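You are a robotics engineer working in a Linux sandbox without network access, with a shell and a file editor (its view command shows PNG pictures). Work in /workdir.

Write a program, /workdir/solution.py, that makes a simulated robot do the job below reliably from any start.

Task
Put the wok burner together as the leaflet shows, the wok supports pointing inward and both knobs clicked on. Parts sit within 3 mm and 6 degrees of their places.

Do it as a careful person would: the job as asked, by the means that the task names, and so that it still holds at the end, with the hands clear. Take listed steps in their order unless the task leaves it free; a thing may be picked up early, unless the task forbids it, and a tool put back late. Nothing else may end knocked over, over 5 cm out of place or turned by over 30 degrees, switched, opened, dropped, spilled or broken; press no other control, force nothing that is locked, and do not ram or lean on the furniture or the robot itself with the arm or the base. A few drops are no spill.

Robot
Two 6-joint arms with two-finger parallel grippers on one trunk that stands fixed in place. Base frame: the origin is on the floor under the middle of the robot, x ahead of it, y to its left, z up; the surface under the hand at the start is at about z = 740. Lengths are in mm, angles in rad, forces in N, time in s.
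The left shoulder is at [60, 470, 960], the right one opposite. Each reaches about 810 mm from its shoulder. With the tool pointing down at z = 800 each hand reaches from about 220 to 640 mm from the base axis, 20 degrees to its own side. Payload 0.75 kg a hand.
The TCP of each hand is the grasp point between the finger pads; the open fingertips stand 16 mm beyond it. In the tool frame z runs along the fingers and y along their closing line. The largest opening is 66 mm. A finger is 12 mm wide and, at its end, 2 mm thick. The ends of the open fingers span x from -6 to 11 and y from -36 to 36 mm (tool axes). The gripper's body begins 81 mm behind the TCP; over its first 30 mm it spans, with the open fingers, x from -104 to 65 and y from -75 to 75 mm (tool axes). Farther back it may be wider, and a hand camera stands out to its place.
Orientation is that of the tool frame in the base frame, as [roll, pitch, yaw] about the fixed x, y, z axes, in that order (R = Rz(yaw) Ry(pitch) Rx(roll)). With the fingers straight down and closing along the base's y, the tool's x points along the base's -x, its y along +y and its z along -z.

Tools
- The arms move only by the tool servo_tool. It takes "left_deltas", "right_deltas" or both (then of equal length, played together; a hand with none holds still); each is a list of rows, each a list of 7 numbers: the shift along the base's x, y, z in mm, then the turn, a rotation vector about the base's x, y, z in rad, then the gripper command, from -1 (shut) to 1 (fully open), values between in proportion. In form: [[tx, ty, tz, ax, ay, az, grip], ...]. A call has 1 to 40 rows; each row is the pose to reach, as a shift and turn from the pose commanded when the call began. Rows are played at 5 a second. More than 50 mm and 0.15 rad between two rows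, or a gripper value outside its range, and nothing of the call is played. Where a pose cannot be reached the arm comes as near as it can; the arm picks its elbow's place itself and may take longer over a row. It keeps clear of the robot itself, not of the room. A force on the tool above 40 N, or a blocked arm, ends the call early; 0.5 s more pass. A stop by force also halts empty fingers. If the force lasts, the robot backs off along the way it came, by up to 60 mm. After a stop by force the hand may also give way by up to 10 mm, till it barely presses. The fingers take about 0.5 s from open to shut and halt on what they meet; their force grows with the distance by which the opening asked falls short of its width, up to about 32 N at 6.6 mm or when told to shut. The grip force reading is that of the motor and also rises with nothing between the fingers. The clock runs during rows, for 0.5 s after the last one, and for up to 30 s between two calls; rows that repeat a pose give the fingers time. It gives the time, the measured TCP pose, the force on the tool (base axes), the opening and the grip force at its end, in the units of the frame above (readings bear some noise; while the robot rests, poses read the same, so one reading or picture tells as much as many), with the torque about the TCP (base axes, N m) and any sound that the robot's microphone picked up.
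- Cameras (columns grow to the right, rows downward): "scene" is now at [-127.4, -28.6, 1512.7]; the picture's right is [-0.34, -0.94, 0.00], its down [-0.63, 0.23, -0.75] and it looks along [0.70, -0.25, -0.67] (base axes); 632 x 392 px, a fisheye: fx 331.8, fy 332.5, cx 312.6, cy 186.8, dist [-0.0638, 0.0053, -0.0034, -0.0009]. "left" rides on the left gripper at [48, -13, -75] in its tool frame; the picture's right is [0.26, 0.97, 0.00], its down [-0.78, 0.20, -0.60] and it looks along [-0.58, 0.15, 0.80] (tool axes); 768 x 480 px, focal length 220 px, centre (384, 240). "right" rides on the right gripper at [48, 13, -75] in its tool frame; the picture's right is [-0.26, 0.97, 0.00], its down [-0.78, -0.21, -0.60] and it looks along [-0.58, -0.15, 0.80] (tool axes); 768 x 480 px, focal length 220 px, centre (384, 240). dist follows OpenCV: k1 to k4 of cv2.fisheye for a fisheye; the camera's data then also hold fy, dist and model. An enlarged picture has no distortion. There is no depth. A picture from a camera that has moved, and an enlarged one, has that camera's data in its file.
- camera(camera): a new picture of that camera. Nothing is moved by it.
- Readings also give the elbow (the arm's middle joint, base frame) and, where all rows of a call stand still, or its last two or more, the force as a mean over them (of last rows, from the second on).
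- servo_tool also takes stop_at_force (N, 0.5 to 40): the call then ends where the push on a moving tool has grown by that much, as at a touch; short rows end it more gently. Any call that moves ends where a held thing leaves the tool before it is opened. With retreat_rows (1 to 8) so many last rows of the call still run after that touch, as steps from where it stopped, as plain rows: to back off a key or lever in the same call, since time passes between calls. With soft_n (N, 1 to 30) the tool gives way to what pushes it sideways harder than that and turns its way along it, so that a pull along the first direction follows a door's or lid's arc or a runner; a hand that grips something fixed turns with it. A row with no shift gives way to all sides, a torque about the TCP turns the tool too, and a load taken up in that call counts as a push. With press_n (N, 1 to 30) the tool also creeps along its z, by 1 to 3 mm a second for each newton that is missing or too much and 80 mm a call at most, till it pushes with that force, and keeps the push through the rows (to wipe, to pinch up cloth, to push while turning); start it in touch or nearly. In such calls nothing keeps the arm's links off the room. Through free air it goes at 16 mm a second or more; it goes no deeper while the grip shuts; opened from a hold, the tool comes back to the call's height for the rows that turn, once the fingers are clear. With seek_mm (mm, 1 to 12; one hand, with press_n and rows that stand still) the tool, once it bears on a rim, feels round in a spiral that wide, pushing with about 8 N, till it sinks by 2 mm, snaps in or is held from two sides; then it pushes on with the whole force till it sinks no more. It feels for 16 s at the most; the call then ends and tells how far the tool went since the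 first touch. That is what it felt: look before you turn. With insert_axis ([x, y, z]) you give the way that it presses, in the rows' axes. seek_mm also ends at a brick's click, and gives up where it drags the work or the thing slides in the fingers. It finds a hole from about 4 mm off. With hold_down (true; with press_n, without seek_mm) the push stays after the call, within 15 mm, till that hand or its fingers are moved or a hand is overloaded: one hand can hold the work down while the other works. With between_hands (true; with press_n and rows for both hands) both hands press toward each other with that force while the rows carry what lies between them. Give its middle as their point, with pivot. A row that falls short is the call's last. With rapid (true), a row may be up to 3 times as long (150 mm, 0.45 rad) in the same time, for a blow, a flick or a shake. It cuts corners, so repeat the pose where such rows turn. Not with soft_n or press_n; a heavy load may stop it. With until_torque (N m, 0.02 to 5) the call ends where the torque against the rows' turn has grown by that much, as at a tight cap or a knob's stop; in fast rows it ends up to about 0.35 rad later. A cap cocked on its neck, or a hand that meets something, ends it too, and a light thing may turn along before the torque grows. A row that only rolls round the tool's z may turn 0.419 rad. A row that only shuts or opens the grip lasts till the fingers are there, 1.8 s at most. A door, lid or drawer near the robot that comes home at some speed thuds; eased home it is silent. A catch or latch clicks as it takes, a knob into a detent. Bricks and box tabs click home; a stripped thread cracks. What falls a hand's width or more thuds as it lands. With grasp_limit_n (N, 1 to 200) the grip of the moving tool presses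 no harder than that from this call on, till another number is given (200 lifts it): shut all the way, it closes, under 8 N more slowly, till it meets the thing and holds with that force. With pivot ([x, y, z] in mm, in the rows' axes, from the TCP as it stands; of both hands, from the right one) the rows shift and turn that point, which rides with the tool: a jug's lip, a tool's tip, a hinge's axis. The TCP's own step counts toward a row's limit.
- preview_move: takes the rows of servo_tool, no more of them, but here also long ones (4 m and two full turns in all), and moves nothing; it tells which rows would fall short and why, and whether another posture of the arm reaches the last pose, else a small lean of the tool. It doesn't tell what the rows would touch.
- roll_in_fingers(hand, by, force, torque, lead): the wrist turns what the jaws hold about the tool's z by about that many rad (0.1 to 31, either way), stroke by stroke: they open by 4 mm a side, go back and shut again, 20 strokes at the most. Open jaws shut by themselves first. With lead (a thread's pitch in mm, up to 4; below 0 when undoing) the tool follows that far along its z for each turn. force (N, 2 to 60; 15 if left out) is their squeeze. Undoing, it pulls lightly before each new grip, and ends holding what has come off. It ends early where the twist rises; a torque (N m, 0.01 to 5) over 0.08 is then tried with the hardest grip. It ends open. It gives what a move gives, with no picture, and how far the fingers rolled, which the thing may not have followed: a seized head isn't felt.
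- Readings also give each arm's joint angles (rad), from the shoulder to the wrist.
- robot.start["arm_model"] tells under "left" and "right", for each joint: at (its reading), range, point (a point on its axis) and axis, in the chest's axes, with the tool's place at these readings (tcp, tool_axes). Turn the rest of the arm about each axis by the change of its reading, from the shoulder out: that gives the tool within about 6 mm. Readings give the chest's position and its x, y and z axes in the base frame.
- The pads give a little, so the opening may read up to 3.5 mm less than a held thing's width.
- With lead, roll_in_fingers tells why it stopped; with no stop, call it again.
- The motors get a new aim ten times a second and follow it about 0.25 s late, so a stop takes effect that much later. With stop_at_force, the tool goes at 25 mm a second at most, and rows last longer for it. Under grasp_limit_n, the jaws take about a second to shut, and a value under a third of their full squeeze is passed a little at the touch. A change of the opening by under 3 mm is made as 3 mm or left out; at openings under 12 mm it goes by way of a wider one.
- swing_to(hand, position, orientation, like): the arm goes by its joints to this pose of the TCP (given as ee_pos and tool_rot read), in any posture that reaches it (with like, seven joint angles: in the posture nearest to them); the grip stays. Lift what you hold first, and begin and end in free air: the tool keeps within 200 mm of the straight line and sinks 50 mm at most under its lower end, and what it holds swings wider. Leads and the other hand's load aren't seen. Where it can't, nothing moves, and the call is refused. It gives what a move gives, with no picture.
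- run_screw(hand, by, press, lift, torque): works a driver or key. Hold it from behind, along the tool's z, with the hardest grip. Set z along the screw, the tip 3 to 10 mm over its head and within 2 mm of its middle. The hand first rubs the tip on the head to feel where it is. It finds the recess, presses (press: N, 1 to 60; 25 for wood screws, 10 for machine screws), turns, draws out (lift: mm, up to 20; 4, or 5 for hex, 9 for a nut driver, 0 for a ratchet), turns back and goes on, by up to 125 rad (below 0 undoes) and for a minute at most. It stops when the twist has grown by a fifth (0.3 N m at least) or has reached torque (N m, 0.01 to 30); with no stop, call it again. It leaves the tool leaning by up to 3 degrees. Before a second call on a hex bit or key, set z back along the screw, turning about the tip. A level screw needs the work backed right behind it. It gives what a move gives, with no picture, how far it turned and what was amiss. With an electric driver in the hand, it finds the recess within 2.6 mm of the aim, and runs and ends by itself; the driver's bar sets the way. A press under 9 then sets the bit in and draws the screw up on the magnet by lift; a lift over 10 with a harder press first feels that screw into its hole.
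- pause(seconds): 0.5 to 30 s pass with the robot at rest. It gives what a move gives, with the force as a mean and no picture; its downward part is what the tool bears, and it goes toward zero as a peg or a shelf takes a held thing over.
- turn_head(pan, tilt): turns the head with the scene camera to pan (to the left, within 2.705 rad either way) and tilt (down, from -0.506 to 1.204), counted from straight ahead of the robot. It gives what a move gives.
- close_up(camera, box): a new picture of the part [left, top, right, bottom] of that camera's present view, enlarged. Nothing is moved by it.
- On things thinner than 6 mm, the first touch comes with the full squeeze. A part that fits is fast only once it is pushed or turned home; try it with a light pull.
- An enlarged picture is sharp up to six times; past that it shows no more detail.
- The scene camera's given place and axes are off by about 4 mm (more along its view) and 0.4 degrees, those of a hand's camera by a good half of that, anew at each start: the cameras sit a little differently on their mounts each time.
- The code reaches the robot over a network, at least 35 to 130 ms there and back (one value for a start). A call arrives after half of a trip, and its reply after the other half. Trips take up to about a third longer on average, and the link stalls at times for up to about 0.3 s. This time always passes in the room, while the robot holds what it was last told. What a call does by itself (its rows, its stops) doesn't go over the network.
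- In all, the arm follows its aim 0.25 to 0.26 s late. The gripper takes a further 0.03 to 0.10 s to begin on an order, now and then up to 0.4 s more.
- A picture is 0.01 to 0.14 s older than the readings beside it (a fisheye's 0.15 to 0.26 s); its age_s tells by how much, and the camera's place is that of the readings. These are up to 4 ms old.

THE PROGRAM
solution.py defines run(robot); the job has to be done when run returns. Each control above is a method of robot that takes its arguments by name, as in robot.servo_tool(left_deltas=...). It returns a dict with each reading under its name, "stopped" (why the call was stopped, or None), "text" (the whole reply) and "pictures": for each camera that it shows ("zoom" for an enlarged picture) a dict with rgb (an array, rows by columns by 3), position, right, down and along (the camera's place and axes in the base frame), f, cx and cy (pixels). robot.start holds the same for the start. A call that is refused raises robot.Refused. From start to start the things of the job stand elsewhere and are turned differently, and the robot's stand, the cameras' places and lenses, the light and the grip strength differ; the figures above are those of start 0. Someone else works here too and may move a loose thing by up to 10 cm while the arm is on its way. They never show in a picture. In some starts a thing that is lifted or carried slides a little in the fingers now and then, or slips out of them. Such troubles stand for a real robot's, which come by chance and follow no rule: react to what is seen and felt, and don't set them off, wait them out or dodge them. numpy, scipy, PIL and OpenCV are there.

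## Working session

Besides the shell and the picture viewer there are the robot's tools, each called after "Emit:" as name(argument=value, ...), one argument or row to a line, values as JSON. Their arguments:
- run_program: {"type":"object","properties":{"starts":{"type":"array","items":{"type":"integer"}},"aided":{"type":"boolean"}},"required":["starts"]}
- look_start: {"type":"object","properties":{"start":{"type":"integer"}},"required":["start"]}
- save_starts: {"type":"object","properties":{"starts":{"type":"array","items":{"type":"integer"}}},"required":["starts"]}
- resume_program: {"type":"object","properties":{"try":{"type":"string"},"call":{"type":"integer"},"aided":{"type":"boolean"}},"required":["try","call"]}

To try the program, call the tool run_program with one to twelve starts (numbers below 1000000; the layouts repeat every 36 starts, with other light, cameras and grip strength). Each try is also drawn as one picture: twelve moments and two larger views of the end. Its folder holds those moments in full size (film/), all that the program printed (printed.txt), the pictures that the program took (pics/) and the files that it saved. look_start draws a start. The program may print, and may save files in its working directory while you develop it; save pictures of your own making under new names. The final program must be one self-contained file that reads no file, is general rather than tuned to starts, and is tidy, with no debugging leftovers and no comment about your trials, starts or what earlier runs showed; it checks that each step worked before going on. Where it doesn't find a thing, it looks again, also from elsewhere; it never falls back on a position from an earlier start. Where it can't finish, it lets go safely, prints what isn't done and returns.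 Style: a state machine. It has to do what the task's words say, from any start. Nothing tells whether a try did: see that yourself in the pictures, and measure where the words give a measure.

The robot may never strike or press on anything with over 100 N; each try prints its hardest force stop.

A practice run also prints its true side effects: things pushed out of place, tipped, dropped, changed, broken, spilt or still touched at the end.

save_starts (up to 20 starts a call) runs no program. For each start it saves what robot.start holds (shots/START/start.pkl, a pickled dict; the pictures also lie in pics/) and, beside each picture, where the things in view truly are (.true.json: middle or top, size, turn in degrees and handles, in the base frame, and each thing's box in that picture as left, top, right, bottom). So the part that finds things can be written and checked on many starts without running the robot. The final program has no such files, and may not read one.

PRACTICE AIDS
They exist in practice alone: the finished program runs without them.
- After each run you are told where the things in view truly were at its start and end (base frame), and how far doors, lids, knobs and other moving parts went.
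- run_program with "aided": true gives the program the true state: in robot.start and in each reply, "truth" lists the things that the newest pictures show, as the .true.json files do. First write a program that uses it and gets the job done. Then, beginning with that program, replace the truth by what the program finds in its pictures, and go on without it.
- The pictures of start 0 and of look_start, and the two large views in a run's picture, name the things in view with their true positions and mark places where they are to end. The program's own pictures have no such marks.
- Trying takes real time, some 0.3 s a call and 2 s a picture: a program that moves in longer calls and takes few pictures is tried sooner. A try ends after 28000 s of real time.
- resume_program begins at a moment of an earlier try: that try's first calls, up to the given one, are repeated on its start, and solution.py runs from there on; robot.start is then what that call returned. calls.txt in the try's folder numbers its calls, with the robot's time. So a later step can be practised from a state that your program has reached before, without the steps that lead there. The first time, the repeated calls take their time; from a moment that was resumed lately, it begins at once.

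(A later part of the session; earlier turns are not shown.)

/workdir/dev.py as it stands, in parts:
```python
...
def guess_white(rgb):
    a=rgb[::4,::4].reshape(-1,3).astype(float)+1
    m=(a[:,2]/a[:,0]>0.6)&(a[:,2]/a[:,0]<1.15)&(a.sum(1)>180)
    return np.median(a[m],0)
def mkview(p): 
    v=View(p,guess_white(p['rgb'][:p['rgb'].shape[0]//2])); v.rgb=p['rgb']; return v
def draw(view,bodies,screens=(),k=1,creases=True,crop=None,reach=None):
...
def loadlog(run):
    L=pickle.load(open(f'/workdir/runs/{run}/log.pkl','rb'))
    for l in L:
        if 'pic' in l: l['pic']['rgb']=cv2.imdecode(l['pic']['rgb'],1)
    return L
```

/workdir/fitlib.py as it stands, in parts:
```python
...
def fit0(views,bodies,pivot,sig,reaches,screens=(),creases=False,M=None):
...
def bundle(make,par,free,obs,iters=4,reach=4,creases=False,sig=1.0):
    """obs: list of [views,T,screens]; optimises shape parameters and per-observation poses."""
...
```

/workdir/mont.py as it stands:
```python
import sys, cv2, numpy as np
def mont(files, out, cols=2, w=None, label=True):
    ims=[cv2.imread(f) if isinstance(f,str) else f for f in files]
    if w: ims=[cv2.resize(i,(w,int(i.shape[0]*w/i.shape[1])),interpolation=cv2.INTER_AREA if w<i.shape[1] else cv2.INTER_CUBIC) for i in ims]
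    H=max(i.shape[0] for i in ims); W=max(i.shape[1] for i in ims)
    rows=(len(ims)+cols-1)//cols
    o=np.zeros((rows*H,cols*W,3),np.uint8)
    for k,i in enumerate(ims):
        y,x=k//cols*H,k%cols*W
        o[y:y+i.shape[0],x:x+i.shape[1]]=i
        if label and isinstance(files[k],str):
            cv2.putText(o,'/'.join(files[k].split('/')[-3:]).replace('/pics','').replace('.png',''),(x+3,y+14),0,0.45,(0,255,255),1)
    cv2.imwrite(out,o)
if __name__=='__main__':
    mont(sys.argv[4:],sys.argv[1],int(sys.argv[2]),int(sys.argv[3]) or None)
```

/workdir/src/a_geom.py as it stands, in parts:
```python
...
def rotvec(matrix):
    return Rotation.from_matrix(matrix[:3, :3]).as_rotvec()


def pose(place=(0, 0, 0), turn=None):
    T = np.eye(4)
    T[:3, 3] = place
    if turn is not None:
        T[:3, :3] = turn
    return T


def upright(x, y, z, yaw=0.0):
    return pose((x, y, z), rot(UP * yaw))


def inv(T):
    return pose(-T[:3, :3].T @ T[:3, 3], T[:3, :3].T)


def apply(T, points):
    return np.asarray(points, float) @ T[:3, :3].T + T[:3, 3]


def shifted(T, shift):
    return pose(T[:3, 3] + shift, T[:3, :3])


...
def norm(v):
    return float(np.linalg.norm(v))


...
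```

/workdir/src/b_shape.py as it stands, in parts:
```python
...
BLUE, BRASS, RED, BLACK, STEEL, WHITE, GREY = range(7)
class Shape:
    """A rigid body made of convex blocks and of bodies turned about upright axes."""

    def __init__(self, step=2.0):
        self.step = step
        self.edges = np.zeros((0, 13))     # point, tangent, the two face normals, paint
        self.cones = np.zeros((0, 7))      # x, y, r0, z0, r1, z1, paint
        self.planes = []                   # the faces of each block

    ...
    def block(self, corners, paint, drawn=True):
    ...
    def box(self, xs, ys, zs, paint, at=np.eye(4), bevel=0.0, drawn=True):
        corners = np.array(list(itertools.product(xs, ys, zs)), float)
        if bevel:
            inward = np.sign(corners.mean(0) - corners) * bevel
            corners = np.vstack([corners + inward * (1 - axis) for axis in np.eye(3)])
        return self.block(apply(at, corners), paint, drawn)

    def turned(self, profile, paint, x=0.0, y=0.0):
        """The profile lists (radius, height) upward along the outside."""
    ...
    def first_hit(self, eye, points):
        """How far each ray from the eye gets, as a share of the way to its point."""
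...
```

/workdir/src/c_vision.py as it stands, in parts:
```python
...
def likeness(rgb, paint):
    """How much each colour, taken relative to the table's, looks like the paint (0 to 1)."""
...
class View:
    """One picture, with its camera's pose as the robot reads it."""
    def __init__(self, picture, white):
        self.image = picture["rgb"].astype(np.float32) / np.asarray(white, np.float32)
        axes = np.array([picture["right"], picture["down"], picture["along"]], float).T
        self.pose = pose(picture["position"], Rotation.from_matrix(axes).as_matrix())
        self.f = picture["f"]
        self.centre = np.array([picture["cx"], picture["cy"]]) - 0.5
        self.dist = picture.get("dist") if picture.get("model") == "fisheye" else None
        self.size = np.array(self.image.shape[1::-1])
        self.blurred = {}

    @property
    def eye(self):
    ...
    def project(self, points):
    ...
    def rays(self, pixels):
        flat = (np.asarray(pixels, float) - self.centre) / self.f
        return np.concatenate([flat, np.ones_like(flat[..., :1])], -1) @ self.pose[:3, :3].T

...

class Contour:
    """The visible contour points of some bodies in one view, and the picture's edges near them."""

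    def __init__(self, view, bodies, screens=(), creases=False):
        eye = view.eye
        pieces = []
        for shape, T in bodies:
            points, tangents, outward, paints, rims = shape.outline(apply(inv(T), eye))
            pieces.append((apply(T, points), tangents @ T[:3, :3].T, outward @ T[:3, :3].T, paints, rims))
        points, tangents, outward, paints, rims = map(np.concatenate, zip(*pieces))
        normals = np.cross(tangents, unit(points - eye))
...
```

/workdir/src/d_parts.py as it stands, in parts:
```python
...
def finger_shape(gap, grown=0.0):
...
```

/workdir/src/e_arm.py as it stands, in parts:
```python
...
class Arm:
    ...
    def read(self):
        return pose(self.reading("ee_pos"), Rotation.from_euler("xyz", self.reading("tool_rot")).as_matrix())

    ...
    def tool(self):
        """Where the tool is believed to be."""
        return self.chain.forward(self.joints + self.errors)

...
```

View /workdir/v/head.png

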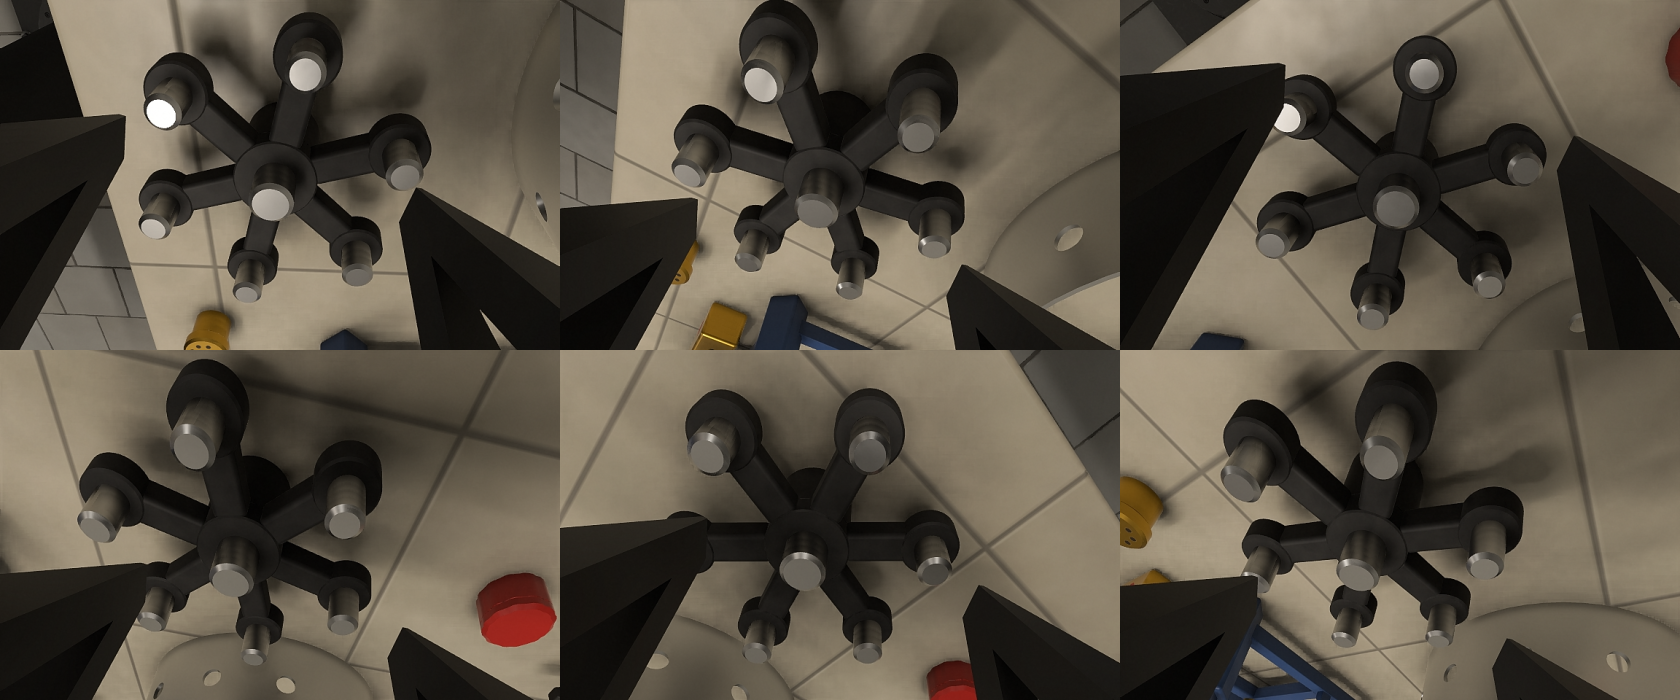

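View /workdir/v/sup.png

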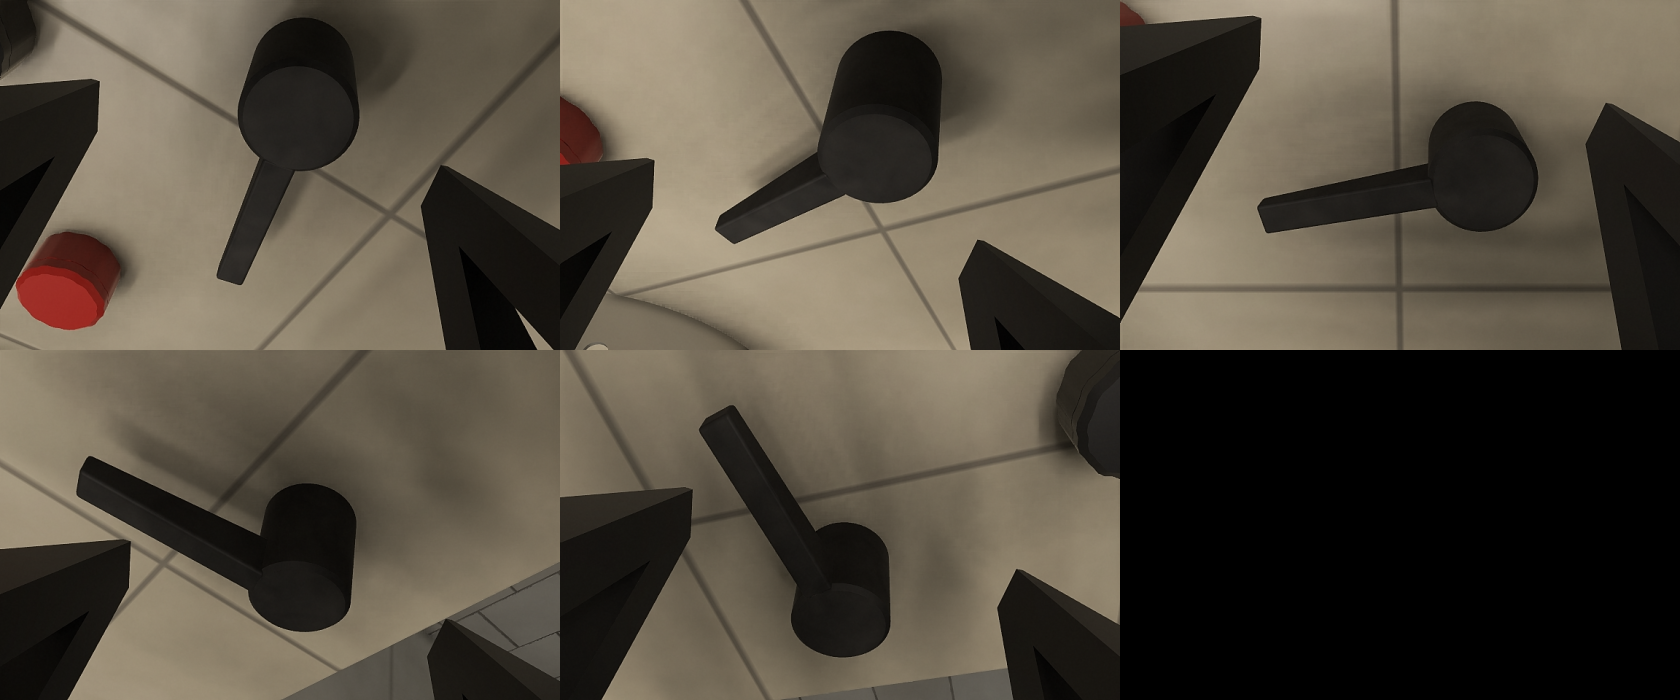

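View /workdir/v/pan.png

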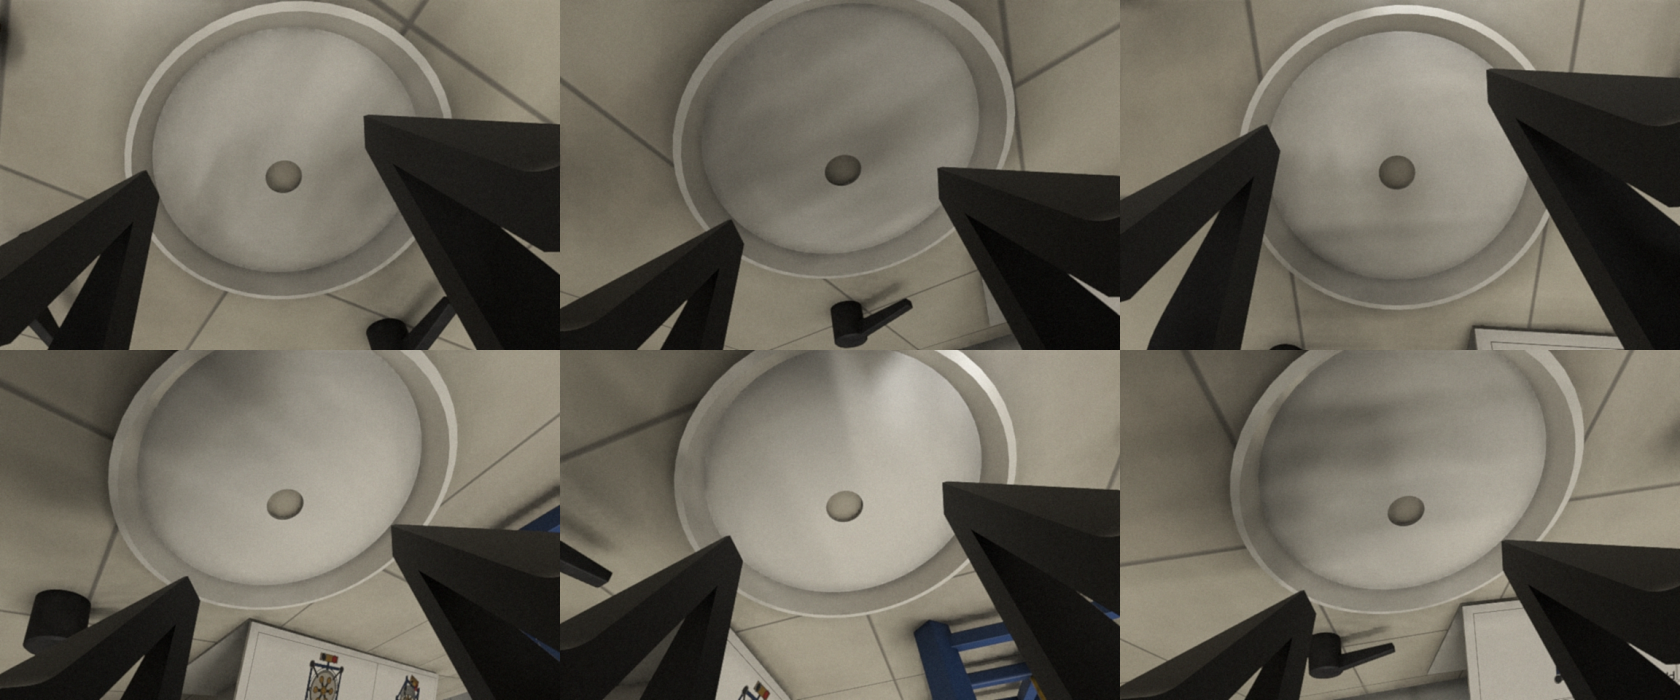

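View /workdir/v/ring.png

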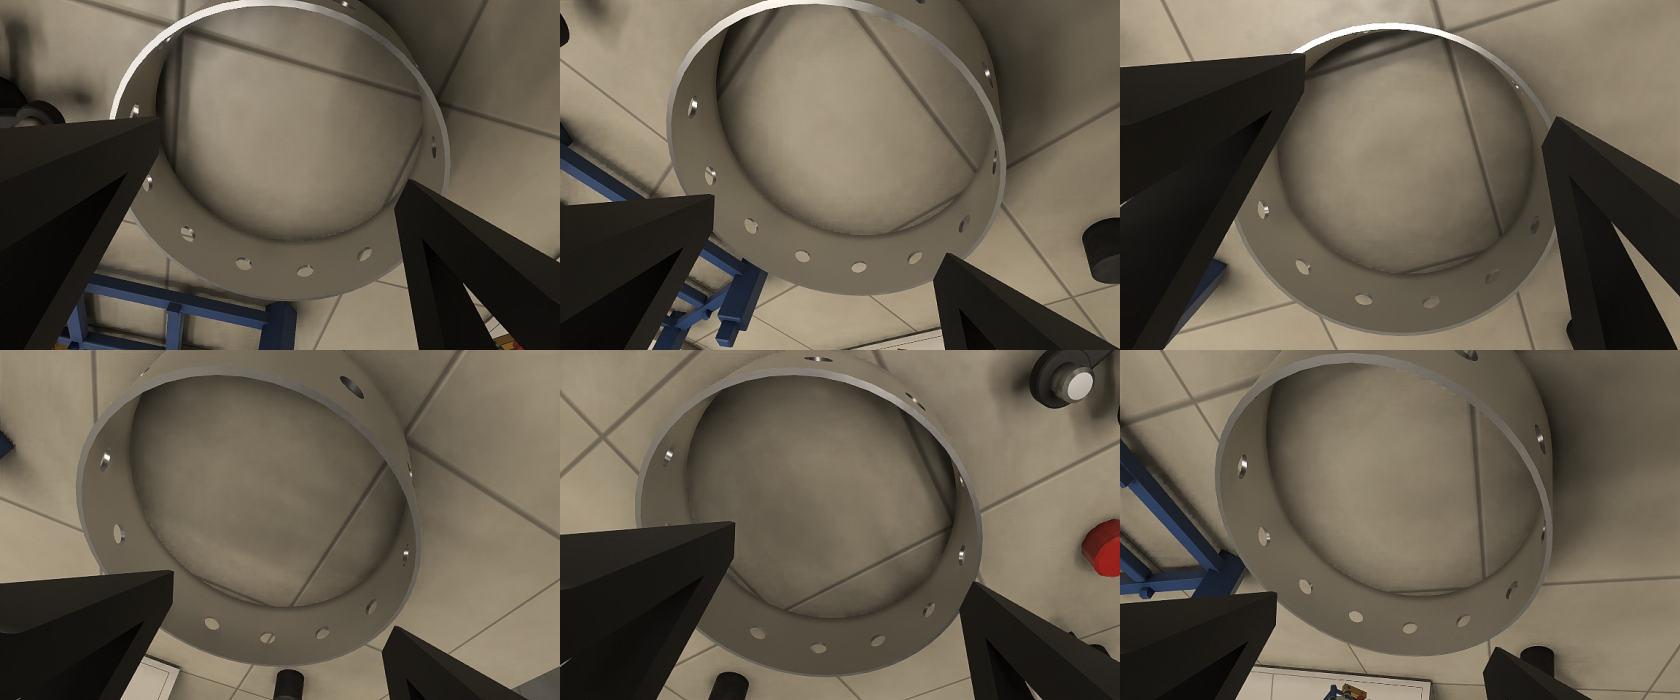

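View /workdir/v/small.png

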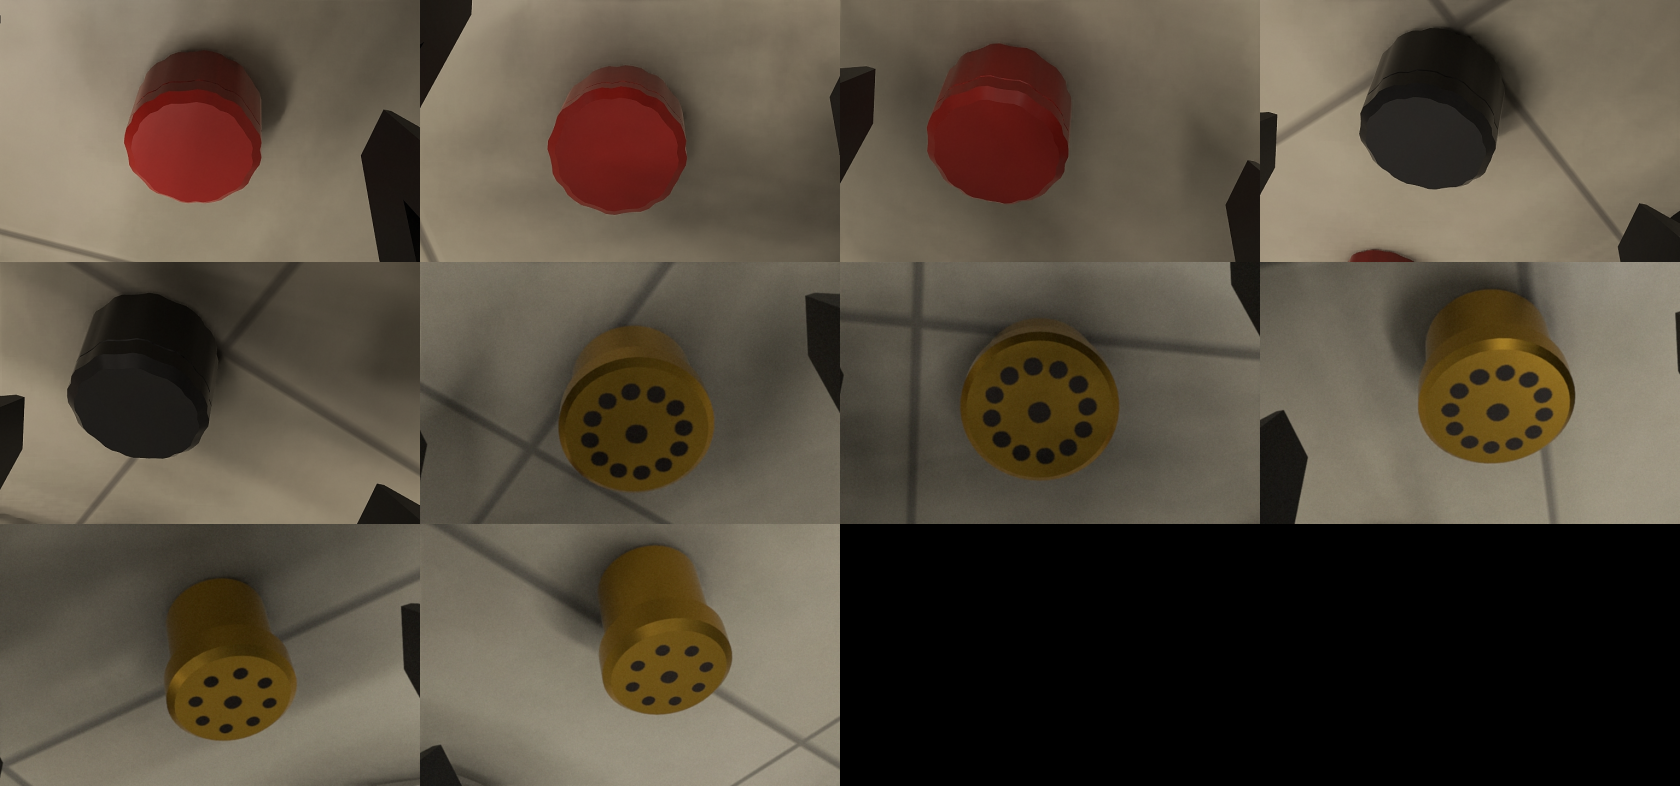

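```bash
cd /workdir && python3 - <<'EOF'
s=open('src/c_vision.py').read()
s=s.replace('''        self.blurred = {}

    @property''','''        self.blurred, self.maps = {}, {}
        self.clear = np.ones(self.image.shape[:2], np.float32)

    @property''')
s=s.replace('''

class Contour:''','''
    def screen(self, bodies):
        """Notes which pixels the bodies cover."""
        width, height = self.size // 8
        pixels = np.stack(np.meshgrid(np.arange(width), np.arange(height)), -1).reshape(-1, 2) * 8 + 3.5
        ends = self.eye + 1000 * self.rays(pixels)
        clear = np.ones(len(pixels), np.float32)
        for shape, T in bodies:
            clear *= shape.first_hit(apply(inv(T), self.eye), apply(inv(T), ends)) > 1
        self.clear *= cv2.resize(cv2.erode(clear.reshape(height, width), None), tuple(map(int, self.size)))

    def map(self, paint, blur):
        """The likeness to a paint or, with none, the strength of edges by twice their direction."""
        blur = 2 ** (round(2 * math.log2(max(blur, 0.7))) / 2)
        if (paint, blur) not in self.maps:
            if paint is None:
                logs = np.log(cv2.GaussianBlur(self.image, (0, 0), max(0.8, blur / 3)) + 0.1)
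                slope = (cv2.Sobel(logs, -1, 1, 0) + 1j * cv2.Sobel(logs, -1, 0, 1)) / 8 * max(1.2, blur / 3)
                doubled = (slope ** 2).mean(2)
                doubled = doubled / (np.abs(doubled) + 0.015 ** 2)
                plane = np.dstack([doubled.real, doubled.imag])
            else:
                plane = likeness(cv2.GaussianBlur(self.image, (0, 0), 0.7), paint)
            self.maps[paint, blur] = cv2.GaussianBlur(plane.astype(np.float32), (0, 0), blur)
        return self.maps[paint, blur]


def lookup(plane, pixels):
    """Values at a table of pixels; nought outside the picture."""
    return cv2.remap(plane, np.ascontiguousarray(pixels, np.float32), None, cv2.INTER_LINEAR)


class Contour:''')
s+='''

def scan(view, shape, poses, span, step):
    """Slides each pose level by up to span; gives the one that fits the picture best, and its score."""
    marks = np.arange(-int(span / step), int(span / step) + 1) * step
    shifts = np.array([(x, y, 0.0) for x in marks for y in marks if math.hypot(x, y) <= span + step / 2])
    best, top = poses[0], 0.0
    for T in poses:
        contour = Contour(view, [(shape, T)], creases=shape.faint)
        rows = np.flatnonzero(contour.paints != STEEL)
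        rows = rows[::len(rows) // 150 + 1]
        if len(rows) < 12:
            continue
        points, across, paint = contour.points[rows], contour.across[rows], contour.paints[rows[0]]
        blur = 0.45 * step * float(np.median(contour.gain))
        pixels = view.project(points + shifts[:, None])
        weights = lookup(view.clear, pixels)
        if shape.faint:
            doubled = np.c_[across[:, 0] ** 2 - across[:, 1] ** 2, 2 * across[:, 0] * across[:, 1]]
            merits = (lookup(view.map(None, blur), pixels) * doubled).sum(2)
        else:
            plane, aside = view.map(paint, blur), across * (1 + 1.6 * blur)
            merits = lookup(plane, pixels - aside) * (1 - lookup(plane, pixels + aside))
        scores = (merits * weights).sum(1) / np.maximum(weights.sum(1), 0.6 * len(rows))
        if scores.max() > top:
            best, top = shifted(T, shifts[scores.argmax()]), float(scores.max())
    return best, top
'''
open('src/c_vision.py','w').write(s)
s=open('src/b_shape.py').read()
s=s.replace('''    def __init__(self, step=2.0):
        self.step = step
''','''    def __init__(self, step=2.0, faint=False):
        self.step = step
        self.faint = faint                 # coloured like the table, so known by its edges alone
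''')
open('src/b_shape.py','w').write(s)
EOF
cat > parts1.py <<'EOF'
from fitlib import *
def mkcap(rb=11,rt=13,z1=17,z2=19,c=1.2,h=25,cz=1.2):
    return Shape(1.5).turned([(0,0),(rb,0),(rb,z1),(rt,z2),(rt,h-cz),(rt-c,h),(0,h)],BRASS)
def mkknob(paint):
    def f(r=15.7,c=1.5,cz=1.5,h=22,r0=15.7): return Shape(1.5).turned([(0,0),(r0,0),(r,h-cz),(r-c,h),(0,h)],paint)
    return f
def mksup(r=15,h=34,c=0.8,L=64,w=4,zt=33,zr=16,zp=26,ztr=33):
    s=Shape(1.5).turned([(0,0),(r,0),(r,h-c),(r-c,h),(0,h)],BLACK)
    return s.block([(x,y,z) for y in(-w,w) for x,z in((-12,zr),(-12,ztr),(-L,zt),(-L,zp))],BLACK)
def mkhead(rh=15,zh=39,rc=8,c=1.5,h=55,rb=11,zb0=29,zb=39,rp=6,hp=55,aw=5,a0=29,a1=37,R=46,cp=1.5):
    s=Shape(2.0).turned([(0,0),(rh,0),(rh,zh),(0,zh)],BLACK).turned([(rc,zh),(rc,h-c),(rc-c,h),(0,h)],STEEL)
    for k in range(6):
        a=k*math.pi/3; x,y=R*math.cos(a),R*math.sin(a)
        s.turned([(0,zb0),(rb,zb0),(rb,zb),(0,zb)],BLACK,x,y).turned([(rp,zb),(rp,hp-cp),(rp-cp,hp),(0,hp)],STEEL,x,y)
        s.box((10,40),(-aw,aw),(a0,a1),BLACK,upright(0,0,0,a))
    return s
def mkpan(R=78,h=18,Ri=75,r0=72,r1=69,t=3,rh=10):
    return Shape(3.0,True).turned([(rh,0),(r0,0),(R,h),(Ri,h),(r1,t),(rh,t),(rh,0)],WHITE)
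def mkring(R=87,h=60,Ri=84):
    return Shape(3.0,True).turned([(Ri,0),(R,0),(R,h),(Ri,h),(Ri,0)],GREY)
MK={'burner head':mkhead,'enamel drip pan':mkpan,'wind ring':mkring,'wok support':mksup,'red valve knob':mkknob(RED),'black valve knob':mkknob(BLACK),'small flame cap':mkcap,'large flame cap':lambda rb=14,rt=17,**k:mkcap(rb,rt,**k)}
def toolof(state,s): return pose(state[s+'_ee_pos'],Rotation.from_euler('xyz',state[s+'_tool_rot']).as_matrix())
def truepose(t):
    yaw=math.radians(t['turn']) if 'turn' in t else math.radians(t.get('yaw',t.get('turned',0)))
    T=upright(t['centre'][0],t['centre'][1],740,yaw)
    return T@pose((24.5,0,0)) if t['name']=='wok support' else T
if __name__=='__main__':
    OBS={}
    for run_ in ('006_start0','006_start9','006_start16'):
        L=loadlog(run_)
        for i,l in enumerate(L):
            if not l['tag'].endswith('wide'): continue
            n=l['tag'][:-5]; s=l['cam']; tool=toolof(l['state'],s)
            cand=[t for t in l['truth'] if t['name']==n]
            if not cand: continue
            t=min(cand,key=lambda t:norm(np.array(t['centre'])-tool[:3,3])); T=truepose(t)
            w=mkview(l['pic']); z=View(L[i+1]['pic'],guess_white(l['pic']['rgb'][:240]))
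            scr=[(finger_shape(66,1.5),tool)]; w.screen(scr); sh=MK[n](); t0=time.time()
            T1,sc=scan(w,sh,[T@upright(0,0,0,a) for a in ((-.1,0,.1) if n in('burner head','wok support') else (0,))],28,2.5); t1=time.time()
            M,q,k=fit0([w],[(sh,T1)],T1[:3,3],[6,6,8,.05,.05,.08],[10,5],scr,sh.faint); T2=M@T1
            M,q2,k=fit0([z],[(sh,T2)],T2[:3,3],[6,6,8,.05,.05,.08],[14,7,4],scr,True); T3=M@T2
            print(run_[4:],n[:9],'scan %.2f %.2fs'%(sc,t1-t0),(T1-T)[:2,3],'fit %.2f %.2f %d'%(q,q2,k),(T3-T)[:3,3],np.degrees(rotvec(T3@inv(T))).round(1))
            OBS.setdefault(n,[]).append([[z],T3,scr,run_,s,l['state'],T,q2])
    for n in OBS:
        for o in OBS[n]: o[0][0].blurred={}; o[0][0].image=o[0][0].image.astype(np.float16)
    pickle.dump(OBS,open('obs6.pkl','wb'))
EOF
python3 -c "
from dev import *
print(loadlog('006_start0')[6]['truth'][0])"; python3 parts1.py | awk 'NR%3==0'
```

```text
{'name': 'enamel drip pan', 'centre': [580.0, -329.0, 749.0], 'size': [156.0, 156.0, 18.0], 'yaw': -90.0, 'tilt': 0, 'foot_top_z': [740.0, 758.0]}
start0 burner he scan 0.63 0.06s [ 2.5 -2.5] fit 0.57 0.61 796 [ 4.61 -2.21 -4.61] [ 1.8 -2.6 -5.4]
start0 burner he scan 0.41 0.06s [-7.5 -7.5] fit 0.58 0.51 792 [-3.67 -9.52 -1.88] [ 2.2 -3.  -6.3]
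start0 enamel dr scan 0.74 0.06s [ 0.  -2.5] fit 0.90 0.89 359 [-0.21 -2.1   2.16] [-2.4 -0.3  0.2]
start0 enamel dr scan 0.61 0.15s [-5.   2.5] fit 0.80 0.85 384 [-3.78  3.12  0.13] [-2.8 -0.5 -0. ]
start0 wind ring scan 0.62 0.12s [2.5 2.5] fit 0.58 0.62 377 [ 5.69  0.62 -3.52] [ 3.3 -2.2  0. ]
start0 wind ring scan 0.52 0.11s [ 2.5 -5. ] fit 0.46 0.37 475 [ 5.17 -5.68 -2.49] [ 0.6 -3.6 -0.1]
start0 wok suppo scan 0.63 0.11s [ 2.5 -2.5] fit 0.80 0.42 277 [ 6.22  0.25 -6.5 ] [ 1.7  0.5 -8.1]
start0 red valve scan 0.72 0.06s [-5.  0.] fit 0.82 0.26 174 [-3.   -2.43 -5.52] [ 2.1 -1.9  0.1]
start0 red valve scan 0.89 0.04s [  5. -15.] fit 0.88 0.25 157 [  4.55 -14.71  -0.65] [ 2.6 -0.8  0. ]
start0 black val scan 0.31 0.04s [-7.5 -5. ] fit 0.28 0.10 161 [-6.7  -5.87 -5.02] [ 1.7 -1.5  0. ]
start0 black val scan 0.86 0.03s [10. -5.] fit 0.88 0.26 166 [10.34 -4.82 -2.02] [ 0.7 -0.8  0. ]
start0 large fla scan 0.91 0.05s [ 0.  -2.5] fit 0.73 0.31 187 [-1.82 -3.59  1.75] [-2.3  4.  -0. ]
start0 small fla scan 0.80 0.04s [ 2.5 -2.5] fit 0.79 0.40 157 [ 1.42 -1.58  1.46] [-2.6 -0.9  0.1]
start0 small fla scan 0.70 0.04s [-7.5  0. ] fit 0.83 0.39 155 [-7.4   0.04 -1.81] [ 0.8 -2.2  0. ]
start9 burner he scan 0.47 0.11s [-2.5  0. ] fit 0.48 0.48 836 [-3.28 -0.57 -1.57] [-0.4  1.6 -0.1]
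start9 burner he scan 0.47 0.06s [-2.5  0. ] fit 0.60 0.50 710 [-0.12  2.64 -3.64] [ 0.1  1.5 -0.2]
start9 enamel dr scan 0.47 0.06s [0.  7.5] fit 0.51 0.48 398 [0.82 1.32 5.46] [ 1.1  2.  -0. ]
start9 wind ring scan 0.60 0.07s [-2.5 -2.5] fit 0.62 0.57 442 [-4.57 -3.41 -1.31] [-1.1  1.4 -0. ]
start9 wind ring scan 0.53 0.08s [0. 0.] fit 0.57 0.52 428 [-2.28 -0.44 -3.14] [-0.5  1.6  0. ]
start9 wok suppo scan 0.83 0.05s [-5. -5.] fit 0.76 0.38 270 [-3.13 -4.6   0.17] [ 1.8 -2.3 -4.8]
start9 wok suppo scan 0.57 0.05s [2.5 0. ] fit 0.55 0.40 264 [1.08 0.26 3.68] [ 2.6  0.7 -3.3]
start9 red valve scan 0.81 0.04s [ 0.  -2.5] fit 0.79 0.26 171 [-0.64 -3.69 -2.8 ] [-0.6  2.  -0. ]
start9 black val scan 0.63 0.04s [-2.5  0. ] fit 0.56 0.19 174 [-2.9  -1.71 -2.49] [ 0.2  0.5 -0. ]
start9 black val scan 0.60 0.05s [0.  2.5] fit 0.64 0.21 159 [ 2.68  4.65 -4.02] [-0.2 -0.5 -0. ]
start9 large fla scan 0.79 0.08s [-2.5 -7.5] fit 0.77 0.30 188 [-5.03 -6.64  1.78] [2.3 1.3 0. ]
start9 large fla scan 0.78 0.06s [0. 0.] fit 0.77 0.32 188 [-0.81 -2.84  4.98] [ 0.2  1.7 -0. ]
start9 small fla scan 0.83 0.04s [0. 0.] fit 0.77 0.42 146 [-0.82 -0.63  2.45] [ 1.5  0.  -0.1]
start16 burner he scan 0.47 0.11s [ 2.5 -7.5] fit 0.49 0.48 861 [ 4.04 -8.24 -0.47] [-0.6 -3.6 -3. ]
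start16 burner he scan 0.59 0.10s [ -7.5 -20. ] fit 0.53 0.46 797 [ -8.27 -19.86   4.05] [-1.6 -2.1 -4.6]
start16 enamel dr scan 0.60 0.15s [2.5 0. ] fit 0.86 0.84 387 [ 0.93 -0.72  1.33] [ 1.5 -1.9  0.2]
start16 enamel dr scan 0.48 0.14s [10.  5.] fit 0.49 0.47 388 [ 9.31 -0.77  4.81] [-0.7 -1.   0.1]
start16 wind ring scan 0.56 0.16s [ 5. -5.] fit 0.61 0.49 461 [ 6.82 -2.05  1.63] [ 0.9 -3.9  0.1]
start16 wok suppo scan 0.64 0.07s [2.5 0. ] fit 0.68 0.40 279 [ 4.03 -0.02 -1.66] [ 0.1 -3.9 -2.3]
start16 wok suppo scan 0.69 0.11s [  0. -15.] fit 0.63 0.31 256 [ -2.6  -16.48   1.71] [-1.   0.  -2.3]
start16 red valve scan 0.87 0.07s [0.  2.5] fit 0.86 0.25 159 [ 1.    3.53 -1.1 ] [ 2.2 -4.3 -0.1]
start16 red valve scan 0.87 0.08s [  2.5 -10. ] fit 0.87 0.23 166 [  2.11 -10.43   0.2 ] [-0.4 -3.5  0.1]
start16 black val scan 0.62 0.09s [ 0.  -2.5] fit 0.63 0.20 167 [ 1.42 -3.25 -1.95] [ 0.1 -1.9  0.1]
start16 black val scan 0.66 0.10s [  5. -10.] fit 0.64 0.22 155 [-0.44 -8.21  4.71] [ 1.1 -4.6 -0.1]
start16 large fla scan 0.88 0.12s [ 2.5 -5. ] fit 0.87 0.31 189 [ 2.81 -5.89 -2.55] [2.7 1.6 0. ]
start16 small fla scan 0.81 0.11s [ 0.  -2.5] fit 0.76 0.34 158 [-0.28 -2.06  0.56] [ 0.4 -2.5 -0. ]
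start16 small fla scan 0.79 0.08s [ 5.  -7.5] fit 0.77 0.34 161 [ 5.34 -7.48  1.8 ] [ 2.3 -3.7  0. ]
```

```bash
cd /workdir && cat > t2.py <<'EOF'
from parts1 import *
import inspect
OBS=pickle.load(open('obs6.pkl','rb'))
def defaults(f): return {k:v.default for k,v in inspect.signature(f).parameters.items() if v.default is not inspect._empty}
JOBS={'small flame cap':(mkcap,{},['rb','z1','z2','c','cz','h']),'large flame cap':(mkcap,dict(rb=14,rt=17),['rb','z1','z2','c','cz','h']),
'red valve knob':(mkknob(RED),{},['r','r0','c','cz']),'wok support':(mksup,{},['c','L','w','zt','zr','zp','ztr','h']),
'burner head':(mkhead,{},['rh','zh','rc','c','rb','zb0','zb','rp','hp','aw','a0','a1','cp','h']),'enamel drip pan':(mkpan,{},['h','Ri','r0','r1','t','rh']),'wind ring':(mkring,{},['h','Ri'])}
for n in sys.argv[1:]:
    n=[k for k in JOBS if n in k][0]; f,p0,free=JOBS[n]; obs=[o for o in OBS[n]]
    for o in obs: o[0][0].image=o[0][0].image.astype(np.float32)
    obs=sorted(obs,key=lambda o:-o[7])[:10]
    print(n); par={**defaults(f),**p0}
    if n not in('enamel drip pan','wind ring'): par=bundle(f,par,free,obs,3,14,True,sig=1.5)
    par=bundle(f,par,free,obs,3,5,True,sig=1.5)
    sh=f(**par); ims=[draw(o[0][0],[(sh,o[1])],o[2],reach=4) for o in obs[:4]]
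    mont(ims,f'v/fit_{n.split()[0]}.png',2,768)
EOF
(python3 t2.py small large red wok > t2a.txt &  python3 t2.py head pan ring > t2b.txt; wait); cat t2a.txt t2b.txt | awk '/^[01] /{next}1'
```

```text
small flame cap
2 q 0.542 {'rb': 10.89, 'z1': 17.0, 'z2': 17.73, 'c': 1.49, 'cz': 1.53, 'h': 24.83}
sd {'rb': 0.02, 'z1': 1.5, 'z2': 0.06, 'c': 0.01, 'cz': 0.02, 'h': 0.06}
2 q 0.564 {'rb': 10.88, 'z1': 17.0, 'z2': 17.71, 'c': 1.5, 'cz': 1.54, 'h': 24.79}
sd {'rb': 0.02, 'z1': 1.5, 'z2': 0.06, 'c': 0.01, 'cz': 0.02, 'h': 0.06}
large flame cap
2 q 0.495 {'rb': 14.78, 'z1': 17.0, 'z2': 18.0, 'c': 1.5, 'cz': 1.54, 'h': 24.9}
sd {'rb': 0.02, 'z1': 1.5, 'z2': 0.06, 'c': 0.03, 'cz': 0.02, 'h': 0.05}
2 q 0.549 {'rb': 14.83, 'z1': 17.0, 'z2': 17.81, 'c': 1.49, 'cz': 1.54, 'h': 24.87}
sd {'rb': 0.02, 'z1': 1.5, 'z2': 0.06, 'c': 0.01, 'cz': 0.02, 'h': 0.05}
red valve knob
2 q 0.295 {'r': 15.33, 'r0': 14.92, 'c': 1.85, 'cz': 1.9}
sd {'r': 0.03, 'r0': 0.04, 'c': 0.02, 'cz': 0.03}
2 q 0.316 {'r': 15.31, 'r0': 14.89, 'c': 1.84, 'cz': 1.93}
sd {'r': 0.05, 'r0': 0.06, 'c': 0.02, 'cz': 0.03}
wok support
2 q 0.628 {'c': 1.44, 'L': 63.9, 'w': 4.25, 'zt': 27.84, 'zr': 20.33, 'zp': 21.33, 'ztr': 33.94, 'h': 34.05}
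sd {'c': 0.02, 'L': 0.05, 'w': 0.01, 'zt': 0.17, 'zr': 0.13, 'zp': 0.18, 'ztr': 0.13, 'h': 0.11}
2 q 0.667 {'c': 1.49, 'L': 63.93, 'w': 4.23, 'zt': 27.62, 'zr': 20.21, 'zp': 21.15, 'ztr': 33.91, 'h': 34.02}
sd {'c': 0.02, 'L': 0.05, 'w': 0.01, 'zt': 0.17, 'zr': 0.13, 'zp': 0.18, 'ztr': 0.13, 'h': 0.11}
burner head
2 q 0.651 {'rh': 15.82, 'zh': 38.95, 'rc': 7.96, 'c': 1.45, 'rb': 10.94, 'zb0': 28.77, 'zb': 38.01, 'rp': 6.0, 'hp': 54.78, 'aw': 5.52, 'a0': 27.47, 'a1': 37.73, 'cp': 1.49, 'h': 54.72}
sd {'rh': 0.02, 'zh': 0.14, 'rc': 0.02, 'c': 0.02, 'rb': 0.01, 'zb0': 0.13, 'zb': 0.13, 'rp': 0.01, 'hp': 0.13, 'aw': 0.01, 'a0': 0.14, 'a1': 0.13, 'cp': 0.01, 'h': 0.14}
2 q 0.666 {'rh': 15.97, 'zh': 37.92, 'rc': 8.02, 'c': 1.52, 'rb': 10.95, 'zb0': 28.42, 'zb': 37.59, 'rp': 6.02, 'hp': 54.44, 'aw': 5.63, 'a0': 27.28, 'a1': 37.15, 'cp': 1.51, 'h': 54.42}
sd {'rh': 0.02, 'zh': 0.15, 'rc': 0.02, 'c': 0.03, 'rb': 0.01, 'zb0': 0.14, 'zb': 0.14, 'rp': 0.01, 'hp': 0.14, 'aw': 0.02, 'a0': 0.14, 'a1': 0.14, 'cp': 0.01, 'h': 0.14}
enamel drip pan
2 q 0.794 {'h': 17.55, 'Ri': 74.89, 'r0': 72.0, 'r1': 68.94, 't': 2.42, 'rh': 9.68}
sd {'h': 0.15, 'Ri': 0.02, 'r0': 1.5, 'r1': 0.02, 't': 0.15, 'rh': 0.03}
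wind ring
2 q 0.577 {'h': 60.12, 'Ri': 84.53}
sd {'h': 0.05, 'Ri': 0.02}
```

```bash
cd /workdir && python3 - <<'EOF'
import cv2,numpy as np
from mont import mont
ims=[cv2.imread(f'v/fit_{n}.png') for n in('small','red','wok','burner','enamel','wind')]
mont([i[:480,:768] for i in ims]+[ims[2][480:,768:],ims[3][480:,768:],ims[5][480:,768:]],'v/a.png',3,640)
EOF
```

```text
(no output)
```

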